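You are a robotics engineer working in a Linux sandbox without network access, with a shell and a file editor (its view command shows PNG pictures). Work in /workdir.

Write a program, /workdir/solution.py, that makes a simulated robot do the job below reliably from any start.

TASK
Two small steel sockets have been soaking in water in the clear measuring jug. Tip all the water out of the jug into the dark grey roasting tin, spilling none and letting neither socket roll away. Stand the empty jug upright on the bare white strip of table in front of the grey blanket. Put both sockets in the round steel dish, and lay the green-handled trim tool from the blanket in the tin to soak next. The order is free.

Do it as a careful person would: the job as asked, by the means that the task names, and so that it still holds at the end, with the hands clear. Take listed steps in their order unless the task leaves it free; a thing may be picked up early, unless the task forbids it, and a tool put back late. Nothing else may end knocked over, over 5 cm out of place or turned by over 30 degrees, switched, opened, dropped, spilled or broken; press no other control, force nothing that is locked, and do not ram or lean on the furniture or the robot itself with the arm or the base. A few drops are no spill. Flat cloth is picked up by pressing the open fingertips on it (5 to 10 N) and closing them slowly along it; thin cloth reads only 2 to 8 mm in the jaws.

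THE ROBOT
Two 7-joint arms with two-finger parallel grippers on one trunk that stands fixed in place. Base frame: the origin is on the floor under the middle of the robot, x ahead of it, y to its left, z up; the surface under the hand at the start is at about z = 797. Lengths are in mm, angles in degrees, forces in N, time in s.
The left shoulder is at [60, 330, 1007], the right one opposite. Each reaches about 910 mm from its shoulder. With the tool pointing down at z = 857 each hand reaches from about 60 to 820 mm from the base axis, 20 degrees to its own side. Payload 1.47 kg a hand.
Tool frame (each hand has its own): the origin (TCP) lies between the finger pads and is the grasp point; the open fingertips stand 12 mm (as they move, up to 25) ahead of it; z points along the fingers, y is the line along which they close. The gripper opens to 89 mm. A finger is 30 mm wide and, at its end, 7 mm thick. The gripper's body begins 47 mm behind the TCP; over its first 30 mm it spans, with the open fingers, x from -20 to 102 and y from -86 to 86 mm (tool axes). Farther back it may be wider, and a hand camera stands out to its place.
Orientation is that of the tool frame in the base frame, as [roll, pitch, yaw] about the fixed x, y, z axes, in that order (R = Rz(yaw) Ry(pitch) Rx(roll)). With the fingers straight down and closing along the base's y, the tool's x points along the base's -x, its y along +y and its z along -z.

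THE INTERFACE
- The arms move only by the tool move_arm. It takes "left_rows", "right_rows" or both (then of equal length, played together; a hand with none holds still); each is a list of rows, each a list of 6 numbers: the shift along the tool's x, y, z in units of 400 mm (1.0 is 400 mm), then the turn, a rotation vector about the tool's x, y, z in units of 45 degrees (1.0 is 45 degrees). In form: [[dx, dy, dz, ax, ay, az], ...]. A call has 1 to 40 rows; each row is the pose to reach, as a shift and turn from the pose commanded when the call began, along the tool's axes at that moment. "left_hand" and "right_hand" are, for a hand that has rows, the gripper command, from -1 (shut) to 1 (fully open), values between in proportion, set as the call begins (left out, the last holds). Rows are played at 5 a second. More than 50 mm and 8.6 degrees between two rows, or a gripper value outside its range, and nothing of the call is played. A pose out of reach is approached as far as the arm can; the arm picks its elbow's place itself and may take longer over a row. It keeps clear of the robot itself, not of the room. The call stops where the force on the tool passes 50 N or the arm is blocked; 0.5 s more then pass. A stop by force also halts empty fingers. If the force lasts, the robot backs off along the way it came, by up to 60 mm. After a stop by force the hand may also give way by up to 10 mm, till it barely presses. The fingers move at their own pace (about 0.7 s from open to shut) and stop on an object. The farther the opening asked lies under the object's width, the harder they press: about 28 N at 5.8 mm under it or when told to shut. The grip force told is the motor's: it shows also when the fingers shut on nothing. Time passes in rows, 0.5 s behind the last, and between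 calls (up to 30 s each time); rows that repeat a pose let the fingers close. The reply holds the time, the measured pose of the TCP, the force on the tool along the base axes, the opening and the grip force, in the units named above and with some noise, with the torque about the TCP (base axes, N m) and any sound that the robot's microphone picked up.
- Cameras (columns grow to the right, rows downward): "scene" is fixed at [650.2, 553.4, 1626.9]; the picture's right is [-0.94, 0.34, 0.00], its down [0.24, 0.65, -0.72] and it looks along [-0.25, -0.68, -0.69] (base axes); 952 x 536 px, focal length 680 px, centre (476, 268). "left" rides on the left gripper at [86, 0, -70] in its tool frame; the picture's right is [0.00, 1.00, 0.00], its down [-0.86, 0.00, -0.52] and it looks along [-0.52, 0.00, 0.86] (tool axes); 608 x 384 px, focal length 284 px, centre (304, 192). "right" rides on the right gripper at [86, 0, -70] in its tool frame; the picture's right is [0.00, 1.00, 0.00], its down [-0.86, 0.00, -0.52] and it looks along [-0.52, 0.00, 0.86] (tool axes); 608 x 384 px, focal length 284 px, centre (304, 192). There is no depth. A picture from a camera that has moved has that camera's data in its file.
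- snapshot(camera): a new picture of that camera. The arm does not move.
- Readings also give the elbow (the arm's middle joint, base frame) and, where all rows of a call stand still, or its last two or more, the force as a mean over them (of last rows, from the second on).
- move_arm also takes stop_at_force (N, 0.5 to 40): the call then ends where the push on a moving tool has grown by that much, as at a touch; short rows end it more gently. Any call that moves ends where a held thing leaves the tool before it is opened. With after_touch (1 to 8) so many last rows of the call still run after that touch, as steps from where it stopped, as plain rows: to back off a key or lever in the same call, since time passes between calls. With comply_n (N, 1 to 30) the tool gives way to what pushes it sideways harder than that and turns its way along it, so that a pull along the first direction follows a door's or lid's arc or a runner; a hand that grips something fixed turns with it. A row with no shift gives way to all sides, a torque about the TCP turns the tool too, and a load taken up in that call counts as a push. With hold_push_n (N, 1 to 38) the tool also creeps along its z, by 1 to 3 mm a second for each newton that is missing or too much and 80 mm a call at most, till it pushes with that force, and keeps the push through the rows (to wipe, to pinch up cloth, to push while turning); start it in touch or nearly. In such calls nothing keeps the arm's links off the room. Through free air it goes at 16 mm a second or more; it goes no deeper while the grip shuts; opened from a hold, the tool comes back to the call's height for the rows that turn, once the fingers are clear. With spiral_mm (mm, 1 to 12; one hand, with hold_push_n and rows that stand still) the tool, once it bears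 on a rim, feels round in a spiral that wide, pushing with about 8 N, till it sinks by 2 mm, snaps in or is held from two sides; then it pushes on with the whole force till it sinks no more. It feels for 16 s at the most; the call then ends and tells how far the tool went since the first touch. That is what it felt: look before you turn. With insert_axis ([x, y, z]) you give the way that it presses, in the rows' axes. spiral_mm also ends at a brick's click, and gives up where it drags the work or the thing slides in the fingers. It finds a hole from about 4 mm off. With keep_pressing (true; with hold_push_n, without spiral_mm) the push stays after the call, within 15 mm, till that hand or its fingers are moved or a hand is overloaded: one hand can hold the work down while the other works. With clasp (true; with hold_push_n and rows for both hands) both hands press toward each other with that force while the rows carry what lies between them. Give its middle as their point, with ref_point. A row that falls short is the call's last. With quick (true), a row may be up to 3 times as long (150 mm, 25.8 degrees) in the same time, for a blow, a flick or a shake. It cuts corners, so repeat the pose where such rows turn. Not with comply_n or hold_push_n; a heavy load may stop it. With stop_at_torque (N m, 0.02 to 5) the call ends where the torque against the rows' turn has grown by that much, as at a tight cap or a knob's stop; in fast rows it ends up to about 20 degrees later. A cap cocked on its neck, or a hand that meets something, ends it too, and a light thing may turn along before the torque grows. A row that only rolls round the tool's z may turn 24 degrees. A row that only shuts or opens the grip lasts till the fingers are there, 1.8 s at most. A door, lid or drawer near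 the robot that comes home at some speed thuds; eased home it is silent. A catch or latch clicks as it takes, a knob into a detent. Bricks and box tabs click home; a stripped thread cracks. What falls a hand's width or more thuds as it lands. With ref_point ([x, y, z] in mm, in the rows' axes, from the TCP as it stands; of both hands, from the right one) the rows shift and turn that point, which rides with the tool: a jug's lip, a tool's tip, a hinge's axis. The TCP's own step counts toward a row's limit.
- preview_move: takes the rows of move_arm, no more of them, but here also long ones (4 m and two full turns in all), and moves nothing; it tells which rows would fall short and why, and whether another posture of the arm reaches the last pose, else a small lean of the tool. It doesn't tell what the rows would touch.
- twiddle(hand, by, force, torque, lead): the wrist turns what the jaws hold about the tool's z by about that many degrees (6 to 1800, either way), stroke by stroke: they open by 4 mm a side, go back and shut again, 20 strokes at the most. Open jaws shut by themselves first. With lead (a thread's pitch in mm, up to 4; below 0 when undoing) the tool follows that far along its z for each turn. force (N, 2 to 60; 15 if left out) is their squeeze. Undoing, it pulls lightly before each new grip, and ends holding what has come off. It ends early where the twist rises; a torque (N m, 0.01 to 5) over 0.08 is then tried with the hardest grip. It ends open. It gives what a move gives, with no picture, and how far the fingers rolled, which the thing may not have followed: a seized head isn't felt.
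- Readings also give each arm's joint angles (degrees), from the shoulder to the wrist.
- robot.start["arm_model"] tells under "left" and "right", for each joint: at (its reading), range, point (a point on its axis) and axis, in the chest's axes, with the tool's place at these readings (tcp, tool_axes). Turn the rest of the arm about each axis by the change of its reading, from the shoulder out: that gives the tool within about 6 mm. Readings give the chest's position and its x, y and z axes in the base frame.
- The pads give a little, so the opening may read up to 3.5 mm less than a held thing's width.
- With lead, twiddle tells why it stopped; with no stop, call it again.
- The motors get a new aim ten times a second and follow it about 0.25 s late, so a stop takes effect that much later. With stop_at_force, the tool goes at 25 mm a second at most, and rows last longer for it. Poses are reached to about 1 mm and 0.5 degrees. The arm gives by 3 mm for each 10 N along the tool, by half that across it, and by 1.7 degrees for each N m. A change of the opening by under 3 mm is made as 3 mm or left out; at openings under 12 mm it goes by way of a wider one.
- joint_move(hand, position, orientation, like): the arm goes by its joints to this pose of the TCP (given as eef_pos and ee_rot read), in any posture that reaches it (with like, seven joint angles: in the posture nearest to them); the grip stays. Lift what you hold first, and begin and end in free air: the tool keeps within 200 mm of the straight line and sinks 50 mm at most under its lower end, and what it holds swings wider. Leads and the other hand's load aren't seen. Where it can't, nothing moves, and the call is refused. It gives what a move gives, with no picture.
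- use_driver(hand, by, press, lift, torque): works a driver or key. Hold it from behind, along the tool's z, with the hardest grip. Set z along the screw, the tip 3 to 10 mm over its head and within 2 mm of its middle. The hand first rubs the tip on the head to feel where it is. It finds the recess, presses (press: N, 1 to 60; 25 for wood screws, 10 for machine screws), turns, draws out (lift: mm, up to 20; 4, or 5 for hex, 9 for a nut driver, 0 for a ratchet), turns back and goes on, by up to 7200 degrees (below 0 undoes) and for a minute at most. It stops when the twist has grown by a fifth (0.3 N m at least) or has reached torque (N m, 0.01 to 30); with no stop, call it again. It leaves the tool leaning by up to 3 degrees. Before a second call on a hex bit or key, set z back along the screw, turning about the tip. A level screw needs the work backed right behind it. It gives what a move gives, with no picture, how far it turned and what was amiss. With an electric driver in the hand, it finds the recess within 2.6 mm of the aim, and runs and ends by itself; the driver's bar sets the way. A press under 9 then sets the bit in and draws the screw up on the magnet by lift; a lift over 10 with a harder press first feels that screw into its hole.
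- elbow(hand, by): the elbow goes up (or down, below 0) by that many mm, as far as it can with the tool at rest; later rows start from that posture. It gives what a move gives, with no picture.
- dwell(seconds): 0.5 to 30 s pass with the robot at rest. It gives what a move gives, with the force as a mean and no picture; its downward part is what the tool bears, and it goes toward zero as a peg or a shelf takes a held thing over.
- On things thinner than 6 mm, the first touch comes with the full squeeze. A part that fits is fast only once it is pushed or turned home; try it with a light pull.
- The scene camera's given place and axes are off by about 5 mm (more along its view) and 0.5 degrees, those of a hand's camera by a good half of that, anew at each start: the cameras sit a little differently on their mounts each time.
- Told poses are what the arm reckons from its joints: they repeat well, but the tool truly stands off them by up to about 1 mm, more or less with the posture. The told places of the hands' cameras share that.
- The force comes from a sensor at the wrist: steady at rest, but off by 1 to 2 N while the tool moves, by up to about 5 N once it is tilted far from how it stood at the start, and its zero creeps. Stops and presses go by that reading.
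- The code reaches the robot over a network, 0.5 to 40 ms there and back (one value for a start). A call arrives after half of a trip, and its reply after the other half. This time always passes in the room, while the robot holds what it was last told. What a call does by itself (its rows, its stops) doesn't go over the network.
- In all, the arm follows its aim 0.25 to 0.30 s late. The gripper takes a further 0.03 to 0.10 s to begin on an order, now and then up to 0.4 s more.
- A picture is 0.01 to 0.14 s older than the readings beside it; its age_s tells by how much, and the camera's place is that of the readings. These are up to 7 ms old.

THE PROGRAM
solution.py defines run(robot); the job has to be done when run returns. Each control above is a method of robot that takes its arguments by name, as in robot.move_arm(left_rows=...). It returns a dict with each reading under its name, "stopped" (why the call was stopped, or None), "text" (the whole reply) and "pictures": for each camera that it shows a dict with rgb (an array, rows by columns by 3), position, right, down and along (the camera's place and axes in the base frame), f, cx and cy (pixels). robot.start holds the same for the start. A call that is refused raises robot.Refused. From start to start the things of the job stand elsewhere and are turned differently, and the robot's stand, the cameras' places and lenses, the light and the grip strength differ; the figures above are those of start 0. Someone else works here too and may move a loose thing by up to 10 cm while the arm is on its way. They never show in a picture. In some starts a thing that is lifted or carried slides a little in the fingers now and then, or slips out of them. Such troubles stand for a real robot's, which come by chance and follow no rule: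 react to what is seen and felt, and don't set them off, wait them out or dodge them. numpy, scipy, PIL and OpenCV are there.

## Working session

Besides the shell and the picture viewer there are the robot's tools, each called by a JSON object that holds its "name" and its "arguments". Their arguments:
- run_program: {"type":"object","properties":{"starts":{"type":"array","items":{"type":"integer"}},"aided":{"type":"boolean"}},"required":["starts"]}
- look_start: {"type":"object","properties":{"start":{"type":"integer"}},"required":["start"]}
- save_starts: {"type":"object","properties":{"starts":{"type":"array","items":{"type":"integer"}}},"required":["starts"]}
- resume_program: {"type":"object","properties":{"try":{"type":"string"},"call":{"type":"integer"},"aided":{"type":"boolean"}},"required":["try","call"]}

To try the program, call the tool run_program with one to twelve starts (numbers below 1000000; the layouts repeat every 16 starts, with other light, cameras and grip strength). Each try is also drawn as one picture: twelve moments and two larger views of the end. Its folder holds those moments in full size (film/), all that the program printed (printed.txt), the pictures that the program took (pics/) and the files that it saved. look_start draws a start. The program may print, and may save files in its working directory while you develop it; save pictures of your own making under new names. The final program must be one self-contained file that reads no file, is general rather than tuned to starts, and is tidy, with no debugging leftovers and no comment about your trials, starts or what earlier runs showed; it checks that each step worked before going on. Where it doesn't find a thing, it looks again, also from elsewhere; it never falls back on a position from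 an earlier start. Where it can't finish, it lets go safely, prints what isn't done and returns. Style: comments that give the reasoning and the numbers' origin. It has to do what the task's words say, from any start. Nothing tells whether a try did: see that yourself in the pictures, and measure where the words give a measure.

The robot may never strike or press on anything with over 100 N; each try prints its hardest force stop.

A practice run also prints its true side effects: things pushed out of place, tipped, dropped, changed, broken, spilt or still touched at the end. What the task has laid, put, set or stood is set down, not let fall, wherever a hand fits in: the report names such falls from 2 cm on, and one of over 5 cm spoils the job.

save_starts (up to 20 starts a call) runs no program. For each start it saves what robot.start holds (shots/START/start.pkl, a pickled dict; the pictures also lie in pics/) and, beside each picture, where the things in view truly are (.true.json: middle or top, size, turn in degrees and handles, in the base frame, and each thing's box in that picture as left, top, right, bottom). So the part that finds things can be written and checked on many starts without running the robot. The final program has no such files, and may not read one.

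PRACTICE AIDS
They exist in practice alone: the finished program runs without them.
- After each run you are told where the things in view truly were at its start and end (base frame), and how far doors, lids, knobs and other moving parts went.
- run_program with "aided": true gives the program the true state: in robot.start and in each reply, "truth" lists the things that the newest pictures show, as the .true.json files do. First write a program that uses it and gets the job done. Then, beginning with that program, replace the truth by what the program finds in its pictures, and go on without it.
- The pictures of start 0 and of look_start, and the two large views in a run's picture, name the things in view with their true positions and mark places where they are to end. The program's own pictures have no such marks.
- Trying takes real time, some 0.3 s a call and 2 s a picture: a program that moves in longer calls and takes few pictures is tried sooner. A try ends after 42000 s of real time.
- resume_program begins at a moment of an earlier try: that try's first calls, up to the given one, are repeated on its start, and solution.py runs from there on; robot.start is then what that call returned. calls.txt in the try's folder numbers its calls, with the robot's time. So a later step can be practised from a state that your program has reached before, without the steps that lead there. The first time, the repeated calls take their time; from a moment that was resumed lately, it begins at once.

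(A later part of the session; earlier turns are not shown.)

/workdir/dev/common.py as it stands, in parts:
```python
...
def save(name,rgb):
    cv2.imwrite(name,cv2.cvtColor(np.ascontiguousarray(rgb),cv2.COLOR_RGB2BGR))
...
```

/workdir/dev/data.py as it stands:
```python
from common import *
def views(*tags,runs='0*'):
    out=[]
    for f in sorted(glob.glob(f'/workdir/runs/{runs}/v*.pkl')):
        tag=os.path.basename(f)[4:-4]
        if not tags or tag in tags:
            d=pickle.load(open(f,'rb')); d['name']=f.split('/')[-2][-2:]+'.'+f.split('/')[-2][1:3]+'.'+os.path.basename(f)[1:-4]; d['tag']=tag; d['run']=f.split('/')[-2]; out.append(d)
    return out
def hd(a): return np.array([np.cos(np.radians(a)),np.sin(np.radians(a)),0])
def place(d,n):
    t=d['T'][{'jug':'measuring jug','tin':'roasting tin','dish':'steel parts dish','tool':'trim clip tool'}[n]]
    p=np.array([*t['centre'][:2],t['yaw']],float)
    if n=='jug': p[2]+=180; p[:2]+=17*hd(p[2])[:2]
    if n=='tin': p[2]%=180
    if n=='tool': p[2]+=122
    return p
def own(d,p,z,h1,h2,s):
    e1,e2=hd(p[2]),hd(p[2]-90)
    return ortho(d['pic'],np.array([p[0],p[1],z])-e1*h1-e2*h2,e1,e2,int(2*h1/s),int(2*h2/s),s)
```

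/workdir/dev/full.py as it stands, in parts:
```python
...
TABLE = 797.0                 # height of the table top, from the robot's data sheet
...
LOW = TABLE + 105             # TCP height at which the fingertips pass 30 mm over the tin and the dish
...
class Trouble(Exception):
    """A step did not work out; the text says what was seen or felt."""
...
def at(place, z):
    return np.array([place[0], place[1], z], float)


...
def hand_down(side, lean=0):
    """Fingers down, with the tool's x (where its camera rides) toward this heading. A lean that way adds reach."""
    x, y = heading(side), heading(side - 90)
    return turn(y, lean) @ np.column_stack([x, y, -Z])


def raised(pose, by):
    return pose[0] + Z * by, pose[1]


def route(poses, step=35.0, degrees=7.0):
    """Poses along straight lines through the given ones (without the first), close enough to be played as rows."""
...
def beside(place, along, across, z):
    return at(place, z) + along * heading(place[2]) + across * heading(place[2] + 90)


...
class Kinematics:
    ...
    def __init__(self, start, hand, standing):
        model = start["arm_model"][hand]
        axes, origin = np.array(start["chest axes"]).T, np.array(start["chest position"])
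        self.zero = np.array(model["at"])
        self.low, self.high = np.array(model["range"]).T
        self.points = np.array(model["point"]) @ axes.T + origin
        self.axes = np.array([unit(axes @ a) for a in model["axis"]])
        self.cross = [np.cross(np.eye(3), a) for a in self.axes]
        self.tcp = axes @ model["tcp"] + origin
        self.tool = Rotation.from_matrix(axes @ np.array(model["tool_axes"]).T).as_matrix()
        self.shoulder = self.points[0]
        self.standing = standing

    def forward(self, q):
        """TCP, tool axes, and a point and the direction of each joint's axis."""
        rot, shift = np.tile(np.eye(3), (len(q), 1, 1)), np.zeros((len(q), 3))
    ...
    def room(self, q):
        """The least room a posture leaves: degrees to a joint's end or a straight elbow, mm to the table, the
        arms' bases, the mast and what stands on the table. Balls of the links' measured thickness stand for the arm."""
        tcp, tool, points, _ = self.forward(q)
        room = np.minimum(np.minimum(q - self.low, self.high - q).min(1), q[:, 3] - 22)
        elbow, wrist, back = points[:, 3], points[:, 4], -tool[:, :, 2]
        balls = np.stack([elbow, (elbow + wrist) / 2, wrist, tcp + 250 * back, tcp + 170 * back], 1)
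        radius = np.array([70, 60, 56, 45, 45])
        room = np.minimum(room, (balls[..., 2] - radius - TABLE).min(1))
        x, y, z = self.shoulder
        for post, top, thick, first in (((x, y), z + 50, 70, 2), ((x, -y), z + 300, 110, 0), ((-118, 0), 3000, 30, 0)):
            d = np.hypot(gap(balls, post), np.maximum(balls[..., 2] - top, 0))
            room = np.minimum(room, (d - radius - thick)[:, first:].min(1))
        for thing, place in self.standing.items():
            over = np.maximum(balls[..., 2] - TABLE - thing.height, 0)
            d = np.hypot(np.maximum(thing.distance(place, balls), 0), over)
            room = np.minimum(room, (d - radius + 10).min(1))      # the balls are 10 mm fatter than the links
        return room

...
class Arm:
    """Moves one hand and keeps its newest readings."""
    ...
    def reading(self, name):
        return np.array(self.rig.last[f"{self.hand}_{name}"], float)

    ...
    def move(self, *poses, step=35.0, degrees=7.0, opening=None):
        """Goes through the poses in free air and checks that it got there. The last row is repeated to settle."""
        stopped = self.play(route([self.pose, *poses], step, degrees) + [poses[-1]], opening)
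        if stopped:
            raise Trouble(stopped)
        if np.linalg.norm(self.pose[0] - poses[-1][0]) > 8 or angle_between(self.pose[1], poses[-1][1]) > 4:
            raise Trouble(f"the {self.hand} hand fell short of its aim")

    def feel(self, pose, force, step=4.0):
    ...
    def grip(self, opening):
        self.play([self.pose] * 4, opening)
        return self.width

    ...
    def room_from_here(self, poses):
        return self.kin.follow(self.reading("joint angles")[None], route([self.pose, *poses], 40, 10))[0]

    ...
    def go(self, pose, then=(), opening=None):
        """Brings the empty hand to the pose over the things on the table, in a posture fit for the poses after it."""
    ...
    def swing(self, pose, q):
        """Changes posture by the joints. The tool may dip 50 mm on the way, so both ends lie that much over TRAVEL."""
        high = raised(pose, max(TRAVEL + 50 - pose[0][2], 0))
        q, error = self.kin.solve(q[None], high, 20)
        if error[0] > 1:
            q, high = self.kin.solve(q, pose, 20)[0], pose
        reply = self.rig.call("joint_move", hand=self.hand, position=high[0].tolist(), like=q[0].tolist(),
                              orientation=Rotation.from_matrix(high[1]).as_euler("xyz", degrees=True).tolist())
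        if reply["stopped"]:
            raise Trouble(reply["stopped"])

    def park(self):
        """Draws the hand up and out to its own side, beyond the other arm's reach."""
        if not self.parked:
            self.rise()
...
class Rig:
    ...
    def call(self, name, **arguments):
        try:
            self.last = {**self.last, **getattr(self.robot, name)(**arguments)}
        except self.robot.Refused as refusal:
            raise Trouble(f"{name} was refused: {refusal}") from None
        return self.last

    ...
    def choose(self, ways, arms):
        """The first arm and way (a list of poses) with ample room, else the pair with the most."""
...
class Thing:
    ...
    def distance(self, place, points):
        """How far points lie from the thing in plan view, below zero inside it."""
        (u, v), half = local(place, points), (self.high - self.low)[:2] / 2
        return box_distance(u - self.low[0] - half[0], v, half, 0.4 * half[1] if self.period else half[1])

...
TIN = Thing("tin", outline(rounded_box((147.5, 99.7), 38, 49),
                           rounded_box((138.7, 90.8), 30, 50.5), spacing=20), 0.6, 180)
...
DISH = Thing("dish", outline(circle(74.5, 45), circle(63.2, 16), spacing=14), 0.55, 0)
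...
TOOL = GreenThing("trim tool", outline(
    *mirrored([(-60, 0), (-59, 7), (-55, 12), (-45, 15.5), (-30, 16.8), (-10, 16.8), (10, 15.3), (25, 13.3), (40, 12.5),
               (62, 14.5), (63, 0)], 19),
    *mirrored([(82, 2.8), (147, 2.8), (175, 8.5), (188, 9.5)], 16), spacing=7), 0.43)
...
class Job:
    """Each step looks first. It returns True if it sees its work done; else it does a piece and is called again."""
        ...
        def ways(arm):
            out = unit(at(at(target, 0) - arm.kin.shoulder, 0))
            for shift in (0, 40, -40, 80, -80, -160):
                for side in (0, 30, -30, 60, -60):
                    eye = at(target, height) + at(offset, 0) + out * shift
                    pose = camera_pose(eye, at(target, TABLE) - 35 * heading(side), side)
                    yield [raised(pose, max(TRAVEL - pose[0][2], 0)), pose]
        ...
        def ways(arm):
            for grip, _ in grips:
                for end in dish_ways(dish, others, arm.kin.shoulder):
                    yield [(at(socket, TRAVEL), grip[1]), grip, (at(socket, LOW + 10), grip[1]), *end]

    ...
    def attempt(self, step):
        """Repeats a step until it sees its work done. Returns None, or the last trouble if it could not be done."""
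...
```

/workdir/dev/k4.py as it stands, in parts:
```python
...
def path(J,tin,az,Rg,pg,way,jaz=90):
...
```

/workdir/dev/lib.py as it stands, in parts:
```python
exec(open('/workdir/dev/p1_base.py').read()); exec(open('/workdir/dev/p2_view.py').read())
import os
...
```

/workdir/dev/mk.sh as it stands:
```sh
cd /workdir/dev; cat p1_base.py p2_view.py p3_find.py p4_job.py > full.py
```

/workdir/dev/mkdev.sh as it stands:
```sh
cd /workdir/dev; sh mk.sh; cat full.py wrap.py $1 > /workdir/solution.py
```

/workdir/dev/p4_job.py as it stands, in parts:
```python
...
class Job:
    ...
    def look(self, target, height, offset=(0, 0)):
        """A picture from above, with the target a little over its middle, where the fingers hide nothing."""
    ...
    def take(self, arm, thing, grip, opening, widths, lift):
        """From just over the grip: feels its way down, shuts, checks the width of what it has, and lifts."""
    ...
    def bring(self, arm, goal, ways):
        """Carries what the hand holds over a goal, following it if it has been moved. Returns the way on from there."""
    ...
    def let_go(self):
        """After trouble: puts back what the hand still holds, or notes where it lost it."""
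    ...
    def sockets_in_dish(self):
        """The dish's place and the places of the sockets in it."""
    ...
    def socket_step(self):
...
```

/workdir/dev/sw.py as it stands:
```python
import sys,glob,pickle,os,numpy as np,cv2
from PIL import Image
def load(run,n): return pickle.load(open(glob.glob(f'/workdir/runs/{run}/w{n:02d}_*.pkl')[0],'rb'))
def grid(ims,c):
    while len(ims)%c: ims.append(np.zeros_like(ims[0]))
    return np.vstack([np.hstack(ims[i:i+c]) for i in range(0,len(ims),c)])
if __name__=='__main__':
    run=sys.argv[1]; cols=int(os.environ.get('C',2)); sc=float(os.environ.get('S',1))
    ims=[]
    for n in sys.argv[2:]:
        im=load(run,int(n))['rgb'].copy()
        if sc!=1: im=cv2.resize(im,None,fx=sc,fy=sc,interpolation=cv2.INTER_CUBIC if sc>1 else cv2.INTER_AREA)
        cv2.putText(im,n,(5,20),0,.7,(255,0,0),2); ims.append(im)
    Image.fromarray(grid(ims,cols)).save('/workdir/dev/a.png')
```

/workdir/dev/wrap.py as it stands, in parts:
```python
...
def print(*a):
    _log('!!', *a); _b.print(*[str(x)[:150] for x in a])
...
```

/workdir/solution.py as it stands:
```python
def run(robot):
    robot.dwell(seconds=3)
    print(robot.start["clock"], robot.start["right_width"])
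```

```bash
cd /workdir; python - <<'EOF'
p='dev/p1_base.py'; s=open(p).read()
def rep(a,b):
    global s
    assert s.count(a)==1,(s.count(a),a)
    s=s.replace(a,b)
rep('''        self.standing = standing

''','''        self.standing = standing
        self.shunned = []       # postures that the controller, which keeps its own margins, would not take or pass

''')
rep('''        elbow, wrist, back = points''','''        for posture in self.shunned:
            room = np.minimum(room, np.abs(q - posture).max(1) - 10)
        elbow, wrist, back = points''')
rep('''            raise Trouble(f"the {self.hand} hand fell short of its aim")
''','''            self.kin.shunned.append(self.reading("joint angles"))
            raise Trouble(f"the {self.hand} hand fell short of its aim")
''')
rep('''        reply = self.rig.call("joint_move", hand=self.hand, position=high[0].tolist(), like=q[0].tolist(),
                              orientation=Rotation.from_matrix(high[1]).as_euler("xyz", degrees=True).tolist())
        if reply["stopped"]:
''','''        try:
            reply = self.rig.call("joint_move", hand=self.hand, position=high[0].tolist(), like=q[0].tolist(),
                                  orientation=Rotation.from_matrix(high[1]).as_euler("xyz", degrees=True).tolist())
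        except Trouble:
            self.kin.shunned.append(q[0])
            raise
        if reply["stopped"]:
''')
open(p,'w').write(s)
EOF
cat > dev/x_sockdrop.py <<'EOF'

import os as _os
_start = int(_os.getcwd().split('start')[-1])
_share = {193: 1.0, 194: 0.5, 195: 0.62, 196: 0.4}[_start]
_F = dict(n=0)
_bring = Job.bring
def _br(self, arm, goal, ways):
    if goal is DISH and _F['n'] == 0:
        _F['n'] += 1
        way = max(ways(self.places[goal]), key=lambda way: min(arm.room_from_here(way), Arm.AMPLE - 4))
        r = route([arm.pose, way[0]], 22, 5)
        if _share < 1:
            free = [p for p in r if TIN.distance(self.places[TIN], p[0]) > 25 and DISH.distance(self.places[DISH], p[0]) > 25]
            r = [free[int(len(free) * _share)]] if free else r
        arm.move(r[-1], step=22, degrees=5)
        arm.grip(50); arm.grip(0)
        raise Trouble('forced drop')
    return _bring(self, arm, goal, ways)
Job.bring = _br
def run(robot):
    job = Job(robot); job.attempt(job.survey); job.TRIES = 5
    print(job.attempt(job.jug_step))
    print(job.attempt(job.socket_step))
EOF
sh dev/mkdev.sh x_sockdrop.py; awk 'length>120{print FILENAME": "FNR": "$0}' dev/full.py; cd dev; python k5.py 0 0 | tail -17
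```

```text
0 [ 365. -187.] jug:r1/39 sock:r1/23 sock:r1/25 tool:r1/23 Ltin:r1/26 Ljug:r1/60 Ldish:r1/48 Ltool:r1/59 Lspot:r1/35 Lstrip:r1/53 w:r1/26 w:r1/25 w:r1/14 ov:r1/43 ov:r1/60 ov:r1/45 ov:r1/50 ov:r1/60 ov:r12/28 ov:r24/34 ov:r1/60 2s
1 [ 352. -292.] jug:r1/32 sock:r1/26 sock:r1/25 tool:r1/22 Ltin:r1/23 Ljug:r1/60 Ldish:r1/40 Ltool:r1/50 Lspot:r1/47 Lstrip:r1/60 w:r1/21 w:r1/19 w:r3/13 1s
2 [486. -90.] jug:r1/22 sock:r3/39 sock:r3/38 tool:r1/32 Ltin:r1/48 Ljug:r1/23 Ldish:r1/54 Ltool:r1/60 Lspot:r1/30 Lstrip:r1/57 w:r1/51 w:r1/33 w:r1/36 1s
3 [393. -92.] jug:r1/31 sock:r2/24 sock:r2/26 tool:r1/31 Ltin:r1/38 Ljug:r1/47 Ldish:r1/52 Ltool:r1/60 Lspot:r1/31 Lstrip:r1/46 w:r1/48 w:r1/25 w:r1/25 1s
4 [321. -60.] jug:r1/25 sock:r2/24 sock:r2/31 tool:r1/23 Ltin:r1/38 Ljug:r1/35 Ldish:r1/53 Ltool:r1/60 Lspot:r1/25 Lstrip:r1/39 w:r1/49 w:r1/22 w:r1/25 1s
5 [ 299. -177.] jug:r1/30 sock:r1/26 sock:r1/27 tool:r1/14 Ltin:r1/25 Ljug:r1/60 Ldish:r1/47 Ltool:r1/53 Lspot:r1/32 Lstrip:r1/48 w:r1/29 w:r1/12 w:r1/12 1s
6 [ 314. -365.] jug:r1/25 sock:r1/15 sock:r1/19 tool:r1/17 Ltin:r1/21 Ljug:r1/60 Ldish:r1/48 Ltool:r1/59 Lspot:r1/60 Lstrip:r1/60 w:r1/13 w:r1/20 w:r4/22 1s
7 [ 404. -127.] jug:r1/37 sock:r2/25 sock:r2/26 tool:r1/33 Ltin:r1/35 Ljug:r1/48 Ldish:r1/52 Ltool:r1/60 Lspot:r1/33 Lstrip:r1/50 w:r1/39 w:r1/29 w:r1/24 1s
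8 [ 375. -297.] jug:r1/30 sock:r2/21 sock:r2/25 tool:r1/23 Ltin:r1/25 Ljug:r1/47 Ldish:r1/52 Ltool:r1/60 Lspot:r1/55 Lstrip:r1/60 w:r1/25 w:r1/18 w:r2/11 1s
9 [344. -82.] jug:r1/25 sock:r2/36 sock:r2/37 tool:r1/25 Ltin:r1/36 Ljug:r1/55 Ldish:r1/52 Ltool:r1/60 Lspot:r1/25 Lstrip:r1/42 w:r1/48 w:r1/19 w:r1/25 1s
10 [ 355. -180.] jug:r1/33 sock:r2/25 sock:r1/12 tool:r1/24 Ltin:r1/26 Ljug:r1/55 Ldish:r1/51 Ltool:r1/60 Lspot:r1/35 Lstrip:r1/51 w:r1/32 w:r1/18 w:r1/14 1s
11 [ 333. -190.] jug:r1/28 sock:r2/27 sock:l19/29 tool:r1/16 Ltin:r1/25 Ljug:r1/55 Ldish:r1/53 Ltool:r1/60 Lspot:r1/36 Lstrip:r1/51 w:r1/31 w:r3/17 w:r1/13 2s
12 [ 469. -203.] jug:r1/38 sock:r2/27 sock:r2/28 tool:r1/35 Ltin:r1/35 Ljug:r1/47 Ldish:r1/52 Ltool:r1/60 Lspot:r1/42 Lstrip:r1/60 w:r1/41 w:r1/29 w:r1/25 1s
13 [ 333. -175.] jug:r1/31 sock:r1/24 sock:r1/22 tool:r1/19 Ltin:r1/25 Ljug:r1/60 Ldish:r1/47 Ltool:r1/59 Lspot:r1/34 Lstrip:r1/49 w:r1/32 w:r1/13 w:r1/14 1s
14 [ 374. -258.] jug:r1/31 sock:r2/19 sock:r2/31 tool:r1/22 Ltin:r1/25 Ljug:r1/55 Ldish:r1/51 Ltool:r1/60 Lspot:r1/45 Lstrip:r1/60 w:r1/27 w:r1/15 w:r3/19 1s
15 [ 371. -190.] jug:r1/38 sock:r2/25 sock:r2/24 tool:r1/26 Ltin:r1/26 Ljug:r1/55 Ldish:r1/51 Ltool:r1/60 Lspot:r1/36 Lstrip:r1/53 w:r1/29 w:r1/24 w:r1/14 1s
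```

```bash
cd /workdir; cat > dev/x_stray.py <<'EOF'

import os as _os
_start = int(_os.getcwd().split('start')[-1])
_share = {224: 0.5, 225: 0.6, 226: 0.55, 227: 0.5, 229: 0.45, 230: 0.7}[_start]
def _pour(self, arm, unloaded):
    self.bring(arm, TIN, self.pouring_ways); self.empty = True; self.pours = 2
Job.pour = _pour
def run(robot):
    job = Job(robot); job.attempt(job.survey); job.TRIES = 3
    print(job.attempt(job.jug_step))
    guess = beside(job.places[TOOL], 120, -50, 0)
    job.look(guess, TABLE + 300)
    t = [t for t in job.rig.last['truth'] if t['name'] == '13 mm hex socket'][0]
    print(t['centre'], t['size'])
    c = np.array(t['centre'])
    spot = job.places[TIN] + (job.places[DISH] - job.places[TIN]) * _share
    def ways(arm):
        for lean in (0, 12):
            for side in (90, -90, 60, -60, 30, -30, 0):
                g = at(c, TABLE + 34), hand_down(side, lean)
                yield [raised(g, 70), g, raised(g, 90), (at(spot, LOW + 10), g[1])]
    arm, way = job.rig.choose(ways, job.arms)
    arm.go(way[0], then=way[1:], opening=40)
    job.take(arm, None, way[1], 40, (10, 39), 90)
    arm.move(way[-1], step=22)
    arm.grip(50); arm.grip(0); job.let_go(); job.delivered = 0
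    print('dropped at', spot[:2].round())
    def once():
        job.socket_step(); return True
    print(job.attempt(once))
    job.sockets_in_dish()
EOF
sh dev/mkdev.sh x_stray.py
```

```text
(no output)
```

{"name": "run_program", "arguments": {"starts": [224,225,226,227,229,230], "aided": true}}

```text
start 224: the program ran to its end; ended at 168 s after 84 calls; force stops 0; side effects: socket was pushed out of place; picture: runs/019_start224/film.png
truly, at the start (base frame, mm): measuring jug middle [450.0, 155.0, 869.0], turned -90.0 degrees; roasting tin middle [365.0, -187.0, 822.0], turned -62.0 degrees; bare table strip top [375.0, -250.0, 797.0], turned -90.0 degrees; 17 mm socket middle [470.0, 150.0, 815.0], turned -90.0 degrees; steel parts dish middle [640.0, -20.0, 821.0], turned -90.0 degrees; trim clip tool middle [686.0, -202.0, 813.0], turned -90.0 degrees
truly, at the end (base frame, mm): measuring jug middle [377.0, -572.0, 869.0], turned -91.0 degrees; roasting tin middle [365.0, -187.0, 822.0], turned -62.0 degrees; bare table strip top [375.0, -250.0, 797.0], turned -90.0 degrees; 17 mm socket middle [397.0, -577.0, 815.0], turned -91.0 degrees; steel parts dish middle [640.0, -20.0, 821.0], turned -90.0 degrees; trim clip tool middle [686.0, -202.0, 813.0], turned -90.0 degrees; 13 mm hex socket middle [653.0, -13.0, 827.0], turned -152.0 degrees; flashlight button middle [691.0, -157.0, 834.0], slid to -0.0 (shut 0.0, open 2.0); flashlight middle [706.0, -148.0, 817.0], turned -58.0 degrees; lockout tail cap middle [773.0, -105.0, 813.0], turned to 0.0 degrees (shut 0.0, open 90.0); star-drive screw middle [753.0, -262.0, 806.0], turned -152.0 degrees; star-drive screw middle [742.0, -279.0, 806.0], turned -163.0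 degrees; rusty hex screw middle [749.0, -289.0, 806.0], turned -172.0 degrees; wire brush middle [775.0, 210.0, 817.0], turned -86.0 degrees; rusty hex screw middle [756.0, -298.0, 806.0], turned -171.0 degrees; E6 star socket middle [851.0, -172.0, 809.0], turned 99.0 degrees
truly, parts that move: lockout tail cap turns from 0 (shut) to 90 (open) degrees: 0 at the start, 0 to 0 on the way, 0 at the end; near left captive bolt slides from 0 (shut) to 10 (open) mm: -0 at the start, -0 to -0 on the way, -0 at the end; pliers handle turns from 0 (shut) to 22 (open) degrees: -0 at the start, -0 to -0 on the way, -0 at the end; flashlight button slides from 0 (shut) to 2 (open) mm: -0 at the start, -0 to -0 on the way, -0 at the end
None
[757.0, -217.0, 813.0] [18.0, 19.0, 26.0]
dropped at [ 502. -103.]
None

start 225: the program ran to its end; ended at 169 s after 81 calls; force stops 0; side effects: socket was pushed out of place; picture: runs/019_start225/film.png
truly, at the start (base frame, mm): measuring jug middle [400.0, 155.0, 869.0], turned -90.0 degrees; roasting tin middle [352.0, -292.0, 822.0], turned -81.0 degrees; bare table strip top [325.0, -250.0, 797.0], turned -90.0 degrees; 17 mm socket middle [420.0, 150.0, 815.0], turned -90.0 degrees; steel parts dish middle [590.0, -20.0, 821.0], turned -90.0 degrees; trim clip tool middle [636.0, -202.0, 813.0], turned -90.0 degrees; flashlight middle [656.0, -148.0, 817.0], turned -58.0 degrees
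truly, at the end (base frame, mm): measuring jug middle [325.0, -676.0, 869.0], turned -96.0 degrees; roasting tin middle [352.0, -292.0, 822.0], turned -81.0 degrees; bare table strip top [325.0, -250.0, 797.0], turned -90.0 degrees; 17 mm socket middle [346.0, -683.0, 815.0], turned -94.0 degrees; steel parts dish middle [590.0, -20.0, 821.0], turned -90.0 degrees; trim clip tool middle [636.0, -202.0, 813.0], turned -90.0 degrees; 13 mm hex socket middle [594.0, -16.0, 827.0], turned -135.0 degrees; flashlight button middle [641.0, -157.0, 834.0], slid to -0.0 (shut 0.0, open 2.0); flashlight middle [656.0, -148.0, 817.0], turned -58.0 degrees; lockout tail cap middle [723.0, -105.0, 813.0], turned to 0.0 degrees (shut 0.0, open 90.0); star-drive screw middle [703.0, -262.0, 806.0], turned -152.0 degrees; star-drive screw middle [692.0, -279.0, 806.0], turned -163.0 degrees; rusty hex screw middle [699.0, -289.0, 806.0], turned -172.0 degrees; wire brush middle [725.0, 210.0, 817.0], turned -86.0 degrees; rusty hex screw middle [706.0, -298.0, 806.0], turned -171.0 degrees; E6 star socket middle [801.0, -172.0, 809.0], turned 99.0 degrees
truly, parts that move: lockout tail cap turns from 0 (shut) to 90 (open) degrees: 0 at the start, 0 to 0 on the way, 0 at the end; flashlight button slides from 0 (shut) to 2 (open) mm: -0 at the start, -0 to -0 on the way, -0 at the end; pliers handle turns from 0 (shut) to 22 (open) degrees: -0 at the start, -0 to -0 on the way, -0 at the end; swivel drive turns from -10 (shut) to 115 (open) degrees: 0 at the start, 0 to 0 on the way, 0 at the end; near second captive bolt slides from 0 (shut) to 10 (open) mm: -0 at the start, -0 to -0 on the way, -0 at the end; near third captive bolt slides from 0 (shut) to 10 (open) mm: -0 at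 the start, -0 to -0 on the way, -0 at the end; near left captive bolt slides from 0 (shut) to 10 (open) mm: -0 at the start, -0 to -0 on the way, -0 at the end; far left captive bolt slides from 0 (shut) to 10 (open) mm: -0 at the start, -0 to -0 on the way, -0 at the end
None
[707.0, -217.0, 813.0] [18.0, 19.0, 26.0]
dropped at [ 494. -128.]
None

start 226: the program crashed; ended at 87 s after 33 calls; force stops 0; side effects: none; picture: runs/019_start226/film.png
truly, at the start (base frame, mm): measuring jug middle [500.0, 255.0, 869.0], turned -90.0 degrees; roasting tin middle [486.0, -90.0, 822.0], turned -93.0 degrees; bare table strip top [425.0, -150.0, 797.0], turned -90.0 degrees; 17 mm socket middle [520.0, 250.0, 815.0], turned -90.0 degrees; steel parts dish middle [690.0, 80.0, 821.0], turned -90.0 degrees; trim clip tool middle [736.0, -102.0, 813.0], turned -90.0 degrees
truly, at the end (base frame, mm): measuring jug middle [429.0, -474.0, 869.0], turned -91.0 degrees; roasting tin middle [486.0, -90.0, 822.0], turned -93.0 degrees; bare table strip top [425.0, -150.0, 797.0], turned -90.0 degrees; 17 mm socket middle [449.0, -480.0, 815.0], turned -91.0 degrees; steel parts dish middle [690.0, 80.0, 821.0], turned -90.0 degrees; trim clip tool middle [736.0, -102.0, 813.0], turned -90.0 degrees; flashlight button middle [741.0, -57.0, 834.0], slid to -0.0 (shut 0.0, open 2.0); flashlight middle [756.0, -48.0, 817.0], turned -58.0 degrees; 13 mm hex socket middle [807.0, -117.0, 813.0], turned 110.0 degrees; star-drive screw middle [803.0, -162.0, 806.0], turned -152.0 degrees; star-drive screw middle [792.0, -179.0, 806.0], turned -163.0 degrees; rusty hex screw middle [799.0, -189.0, 806.0], turned -172.0 degrees; rusty hex screw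 middle [806.0, -198.0, 806.0], turned -171.0 degrees; rusty hex screw middle [804.0, -210.0, 806.0], turned -176.0 degrees; lockout tail cap middle [823.0, -5.0, 813.0], turned to 0.0 degrees (shut 0.0, open 90.0); flange nut middle [841.0, -195.0, 803.0], turned -90.0 degrees
truly, parts that move: lockout tail cap turns from 0 (shut) to 90 (open) degrees: 0 at the start, 0 to 0 on the way, 0 at the end; pliers handle turns from 0 (shut) to 22 (open) degrees: -0 at the start, -0 to -0 on the way, -0 at the end; near left captive bolt slides from 0 (shut) to 10 (open) mm: -0 at the start, -0 to -0 on the way, -0 at the end; near second captive bolt slides from 0 (shut) to 10 (open) mm: -0 at the start, -0 to -0 on the way, -0 at the end; near third captive bolt slides from 0 (shut) to 10 (open) mm: -0 at the start, -0 to -0 on the way, -0 at the end; far left captive bolt slides from 0 (shut) to 10 (open) mm: -0 at the start, -0 to -0 on the way, -0 at the end; flashlight button slides from 0 (shut) to 2 (open) mm: -0 at the start, -0 to -0 on the way, -0 at the end
None
[807.0, -117.0, 813.0] [18.0, 19.0, 26.0]
Traceback (most recent call last):
  File "solution.py", line 1217, in run
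    arm, way = job.rig.choose(ways, job.arms)
               ~~~~~~~~~~~~~~^^^^^^^^^^^^^^^^
  File "solution.py", line 347, in choose
    raise Trouble("no arm has room for the way ahead")
<run_path>.Trouble: no arm has room for the way ahead

start 227: the program crashed; ended at 80 s after 32 calls; force stops 0; side effects: none; picture: runs/019_start227/film.png
truly, at the start (base frame, mm): measuring jug middle [500.0, 205.0, 869.0], turned -90.0 degrees; roasting tin middle [393.0, -92.0, 822.0], turned 97.0 degrees; bare table strip top [425.0, -200.0, 797.0], turned -90.0 degrees; 17 mm socket middle [520.0, 200.0, 815.0], turned -90.0 degrees; steel parts dish middle [690.0, 30.0, 821.0], turned -90.0 degrees; trim clip tool middle [736.0, -152.0, 813.0], turned -90.0 degrees
truly, at the end (base frame, mm): measuring jug middle [431.0, -478.0, 869.0], turned -87.0 degrees; roasting tin middle [393.0, -92.0, 822.0], turned 97.0 degrees; bare table strip top [425.0, -200.0, 797.0], turned -90.0 degrees; 17 mm socket middle [450.0, -483.0, 815.0], turned -88.0 degrees; steel parts dish middle [690.0, 30.0, 821.0], turned -90.0 degrees; trim clip tool middle [736.0, -152.0, 813.0], turned -90.0 degrees; flashlight button middle [741.0, -107.0, 834.0], slid to -0.0 (shut 0.0, open 2.0); 13 mm hex socket middle [807.0, -167.0, 813.0], turned 110.0 degrees; flashlight middle [756.0, -98.0, 817.0], turned -58.0 degrees; star-drive screw middle [803.0, -212.0, 806.0], turned -152.0 degrees; star-drive screw middle [792.0, -229.0, 806.0], turned -163.0 degrees; rusty hex screw middle [799.0, -239.0, 806.0], turned -172.0 degrees; rusty hex screw middle [806.0, -248.0, 806.0], turned -171.0 degrees; rusty hex screw middle [804.0, -260.0, 806.0], turned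 -176.0 degrees; flange nut middle [841.0, -245.0, 803.0], turned -90.0 degrees; lockout tail cap middle [823.0, -55.0, 813.0], turned to 0.0 degrees (shut 0.0, open 90.0)
truly, parts that move: lockout tail cap turns from 0 (shut) to 90 (open) degrees: 0 at the start, 0 to 0 on the way, 0 at the end; pliers handle turns from 0 (shut) to 22 (open) degrees: -0 at the start, -0 to -0 on the way, -0 at the end; swivel drive turns from -10 (shut) to 115 (open) degrees: 0 at the start, 0 to 0 on the way, 0 at the end; flashlight button slides from 0 (shut) to 2 (open) mm: -0 at the start, -0 to -0 on the way, -0 at the end
None
[807.0, -167.0, 813.0] [18.0, 19.0, 26.0]
Traceback (most recent call last):
  File "solution.py", line 1217, in run
    arm, way = job.rig.choose(ways, job.arms)
               ~~~~~~~~~~~~~~^^^^^^^^^^^^^^^^
  File "solution.py", line 347, in choose
    raise Trouble("no arm has room for the way ahead")
<run_path>.Trouble: no arm has room for the way ahead

start 229: the program ran to its end; ended at 225 s after 123 calls; force stops 0; side effects: socket tipped; socket was pushed out of place; picture: runs/019_start229/film.png
truly, at the start (base frame, mm): measuring jug middle [400.0, 205.0, 869.0], turned -90.0 degrees; roasting tin middle [299.0, -177.0, 822.0], turned -85.0 degrees; bare table strip top [325.0, -200.0, 797.0], turned -90.0 degrees; 17 mm socket middle [420.0, 200.0, 815.0], turned -90.0 degrees; steel parts dish middle [590.0, 30.0, 821.0], turned -90.0 degrees; trim clip tool middle [636.0, -152.0, 813.0], turned -90.0 degrees
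truly, at the end (base frame, mm): measuring jug middle [329.0, -561.0, 869.0], turned -88.0 degrees; roasting tin middle [299.0, -177.0, 822.0], turned -85.0 degrees; bare table strip top [325.0, -200.0, 797.0], turned -90.0 degrees; 17 mm socket middle [349.0, -565.0, 815.0], turned -88.0 degrees; steel parts dish middle [590.0, 30.0, 821.0], turned -90.0 degrees; trim clip tool middle [636.0, -152.0, 813.0], turned -90.0 degrees; 13 mm hex socket middle [602.0, 39.0, 823.0], turned -56.0 degrees; flashlight button middle [641.0, -107.0, 834.0], slid to -0.0 (shut 0.0, open 2.0); flashlight middle [656.0, -98.0, 817.0], turned -58.0 degrees; lockout tail cap middle [723.0, -55.0, 813.0], turned to 0.0 degrees (shut 0.0, open 90.0); star-drive screw middle [703.0, -212.0, 806.0], turned -152.0 degrees; star-drive screw middle [692.0, -229.0, 806.0], turned -163.0 degrees; rusty hex screw middle [699.0, -239.0, 806.0], turned -172.0 degrees; wire brush middle [725.0, 260.0, 817.0], turned -86.0 degrees; sponge middle [560.0, 480.0, 813.0]; rusty hex screw middle [706.0, -248.0, 806.0], turned -171.0 degrees
truly, parts that move: near left captive bolt slides from 0 (shut) to 10 (open) mm: -0 at the start, -0 to -0 on the way, -0 at the end; lockout tail cap turns from 0 (shut) to 90 (open) degrees: 0 at the start, 0 to 0 on the way, 0 at the end; flashlight button slides from 0 (shut) to 2 (open) mm: -0 at the start, -0 to -0 on the way, -0 at the end; pliers handle turns from 0 (shut) to 22 (open) degrees: -0 at the start, -0 to -0 on the way, -0 at the end; swivel drive turns from -10 (shut) to 115 (open) degrees: 0 at the start, 0 to 0 on the way, 0 at the end; far left captive bolt slides from 0 (shut) to 10 (open) mm: -0 at the start, -0 to -0 on the way, -0 at the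 end
None
[707.0, -167.0, 813.0] [18.0, 19.0, 26.0]
dropped at [429. -84.]
At 157 s: stopped in row 5 (right hand): the held thing left the tool; the commanded pose is now the measured one
None

start 230: the program ran to its end; ended at 176 s after 85 calls; force stops 0; side effects: socket was pushed out of place; picture: runs/019_start230/film.png
truly, at the start (base frame, mm): measuring jug middle [450.0, 155.0, 869.0], turned -90.0 degrees; roasting tin middle [314.0, -365.0, 822.0], turned -89.0 degrees; bare table strip top [375.0, -250.0, 797.0], turned -90.0 degrees; 17 mm socket middle [470.0, 150.0, 815.0], turned -90.0 degrees; steel parts dish middle [640.0, -20.0, 821.0], turned -90.0 degrees; trim clip tool middle [686.0, -202.0, 813.0], turned -90.0 degrees
truly, at the end (base frame, mm): measuring jug middle [378.0, -751.0, 869.0], turned -89.0 degrees; roasting tin middle [314.0, -365.0, 822.0], turned -89.0 degrees; bare table strip top [375.0, -250.0, 797.0], turned -90.0 degrees; 17 mm socket middle [398.0, -756.0, 815.0], turned -89.0 degrees; steel parts dish middle [640.0, -20.0, 821.0], turned -90.0 degrees; trim clip tool middle [686.0, -202.0, 813.0], turned -90.0 degrees; 13 mm hex socket middle [640.0, -20.0, 827.0], turned -125.0 degrees; flashlight button middle [691.0, -157.0, 834.0], slid to -0.0 (shut 0.0, open 2.0); flashlight middle [706.0, -148.0, 817.0], turned -58.0 degrees; lockout tail cap middle [773.0, -105.0, 813.0], turned to 0.0 degrees (shut 0.0, open 90.0); star-drive screw middle [753.0, -262.0, 806.0], turned -152.0 degrees; star-drive screw middle [742.0, -279.0, 806.0], turned -163.0 degrees; rusty hex screw middle [749.0, -289.0, 806.0], turned -172.0 degrees; wire brush middle [775.0, 210.0, 817.0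], turned -86.0 degrees; rusty hex screw middle [756.0, -298.0, 806.0], turned -171.0 degrees; E6 star socket middle [851.0, -172.0, 809.0], turned 99.0 degrees
truly, parts that move: lockout tail cap turns from 0 (shut) to 90 (open) degrees: 0 at the start, 0 to 0 on the way, 0 at the end; swivel drive turns from -10 (shut) to 115 (open) degrees: 0 at the start, 0 to 0 on the way, 0 at the end; pliers handle turns from 0 (shut) to 22 (open) degrees: -0 at the start, -0 to -0 on the way, -0 at the end; flashlight button slides from 0 (shut) to 2 (open) mm: -0 at the start, -0 to -0 on the way, -0 at the end
None
[757.0, -217.0, 813.0] [18.0, 19.0, 26.0]
dropped at [ 539. -125.]
None
```

```bash
cd /workdir; for s in 224 225 229 230; do echo == $s; sed -n '/dropped at/,$p' runs/019_start$s/log.txt | grep "sockets \|!!\|w [12][0-9]\." | cut -c1-150; done; python - <<'EOF'
import sys; sys.path.insert(0,'dev')
from sw import *
ims=[]
for s in (224,225,230):
    fs=sorted(glob.glob(f'runs/019_start{s}/w*strays*.pkl'))[:1]+sorted(glob.glob(f'runs/019_start{s}/w*_socket_step*.pkl'))[:1]
    for f in fs:
        im=pickle.load(open(f,'rb'))['rgb'].copy(); cv2.putText(im,f'{s} {f[18:22]}',(5,20),0,.7,(255,0,0),2); ims.append(im)
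Image.fromarray(grid(ims,2)).save('dev/a.png')
EOF
```

```text
== 224
[103s cpu21] !! dropped at [ 502. -103.]
[110s cpu21]    sockets sockets_in_dish [] max 0.22
[123s cpu22]    sockets close_look [] max 0.17
[126s cpu22]    sockets strays [([500.0, -106.0, 810.0], 0.73)] max 0.73
[135s cpu22]    sockets close_look [([500.0, -106.0, 812.0], 0.45)] max 0.45
[140s cpu22]    sockets socket_step [([498.0, -102.0, 812.0], 0.58)] max 0.58
[146s cpu22]    move_arm right [ 500.  -105.5  825.8] w 18.8 F [ 0.3 -0.2  0.2] 
[158s cpu22]    move_arm right [653.1 -13.  842.3] w 18.8 F [ 0.3 -0.2  0.2] stopped in row 19 (right hand): the force on the tool changed by as much 
[161s cpu22] !! None
[168s cpu22]    sockets sockets_in_dish [([655.0, -12.0, 824.0], 0.6)] max 0.60
== 225
[107s cpu20] !! dropped at [ 494. -128.]
[113s cpu20]    sockets sockets_in_dish [] max 0.20
[126s cpu21]    sockets close_look [] max 0.19
[129s cpu21]    sockets strays [([497.0, -126.0, 810.0], 0.76)] max 0.76
[138s cpu22]    sockets close_look [([491.0, -138.0, 812.0], 0.62), ([493.0, -112.0, 812.0], 0.51)] max 0.66
[143s cpu22]    sockets socket_step [([491.0, -132.0, 812.0], 0.77)] max 0.77
[149s cpu22]    move_arm right [ 490.9 -137.9  826.4] w 18.4 F [ 0.  -0.4 -0.6] 
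[162s cpu22]    move_arm right [603.  -10.4 840.4] w 18.4 F [ 0.2 -0.1 -0.2] stopped in row 19 (right hand): the force on the tool changed by as much 
[165s cpu22] !! None
[169s cpu22]    sockets sockets_in_dish [([597.0, -13.0, 824.0], 0.48)] max 0.48
== 229
[105s cpu20] !! dropped at [429. -84.]
[110s cpu20]    sockets sockets_in_dish [] max 0.21
[130s cpu21]    sockets close_look [] max 0.19
[134s cpu22]    sockets strays [([430.0, -134.0, 810.0], 0.79), ([602.0, -128.0, 810.0], 0.5)] max 0.79
[142s cpu22]    sockets close_look [([438.0, -128.0, 812.0], 0.48)] max 0.48
[149s cpu22]    sockets socket_step [([444.0, -130.0, 812.0], 0.62)] max 0.62
[155s cpu22]    move_arm right [ 438.  -128.9  825.9] w 18.8 F [-0.1  0.   0.2] 
[157s cpu22] !! At 157 s: stopped in row 5 (right hand): the held thing left the tool; the commanded pose is now the measured one
[161s cpu22]    sockets sockets_in_dish [] max 0.20
[180s cpu23]    sockets close_look [] max 0.18
[184s cpu23]    sockets strays [([432.0, -181.0, 810.0], 0.76), ([606.0, -133.0, 810.0], 0.52)] max 0.76
[193s cpu24]    sockets close_look [([440.0, -175.0, 812.0], 0.53)] max 0.53
[200s cpu24]    sockets socket_step [([446.0, -175.0, 812.0], 0.64)] max 0.64
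[206s cpu24]    move_arm right [ 440.5 -174.7  826.3] w 18.8 F [ 0.  -0.1  0.3] 
[217s cpu24]    move_arm right [602.7  39.5 843.6] w 18.8 F [ 0.  -0.3  0.8] stopped in row 18 (right hand): the force on the tool changed by as much 
[220s cpu24] !! None
[225s cpu24]    sockets sockets_in_dish [([595.0, 35.0, 824.0], 0.69)] max 0.69
== 230
[104s cpu20] !! dropped at [ 539. -125.]
[108s cpu20]    sockets sockets_in_dish [] max 0.19
[126s cpu21]    sockets close_look [] max 0.20
[130s cpu22]    sockets strays [([538.0, -126.0, 810.0], 0.78)] max 0.79
[143s cpu22]    sockets close_look [([538.0, -140.0, 812.0], 0.62), ([540.0, -114.0, 812.0], 0.57)] max 0.68
[148s cpu22]    sockets socket_step [([540.0, -134.0, 812.0], 0.79)] max 0.79
[154s cpu22]    move_arm right [ 537.6 -140.1  825.5] w 18.5 F [-0.2 -0.1 -0.1] 
[166s cpu22]    move_arm right [651.9 -12.9 839.6] w 18.5 F [ 0.  -0.3  0.3] stopped in row 19 (right hand): the force on the tool changed by as much 
[170s cpu22] !! None
[176s cpu22]    sockets sockets_in_dish [([640.0, -21.0, 824.0], 0.49)] max 0.49
```

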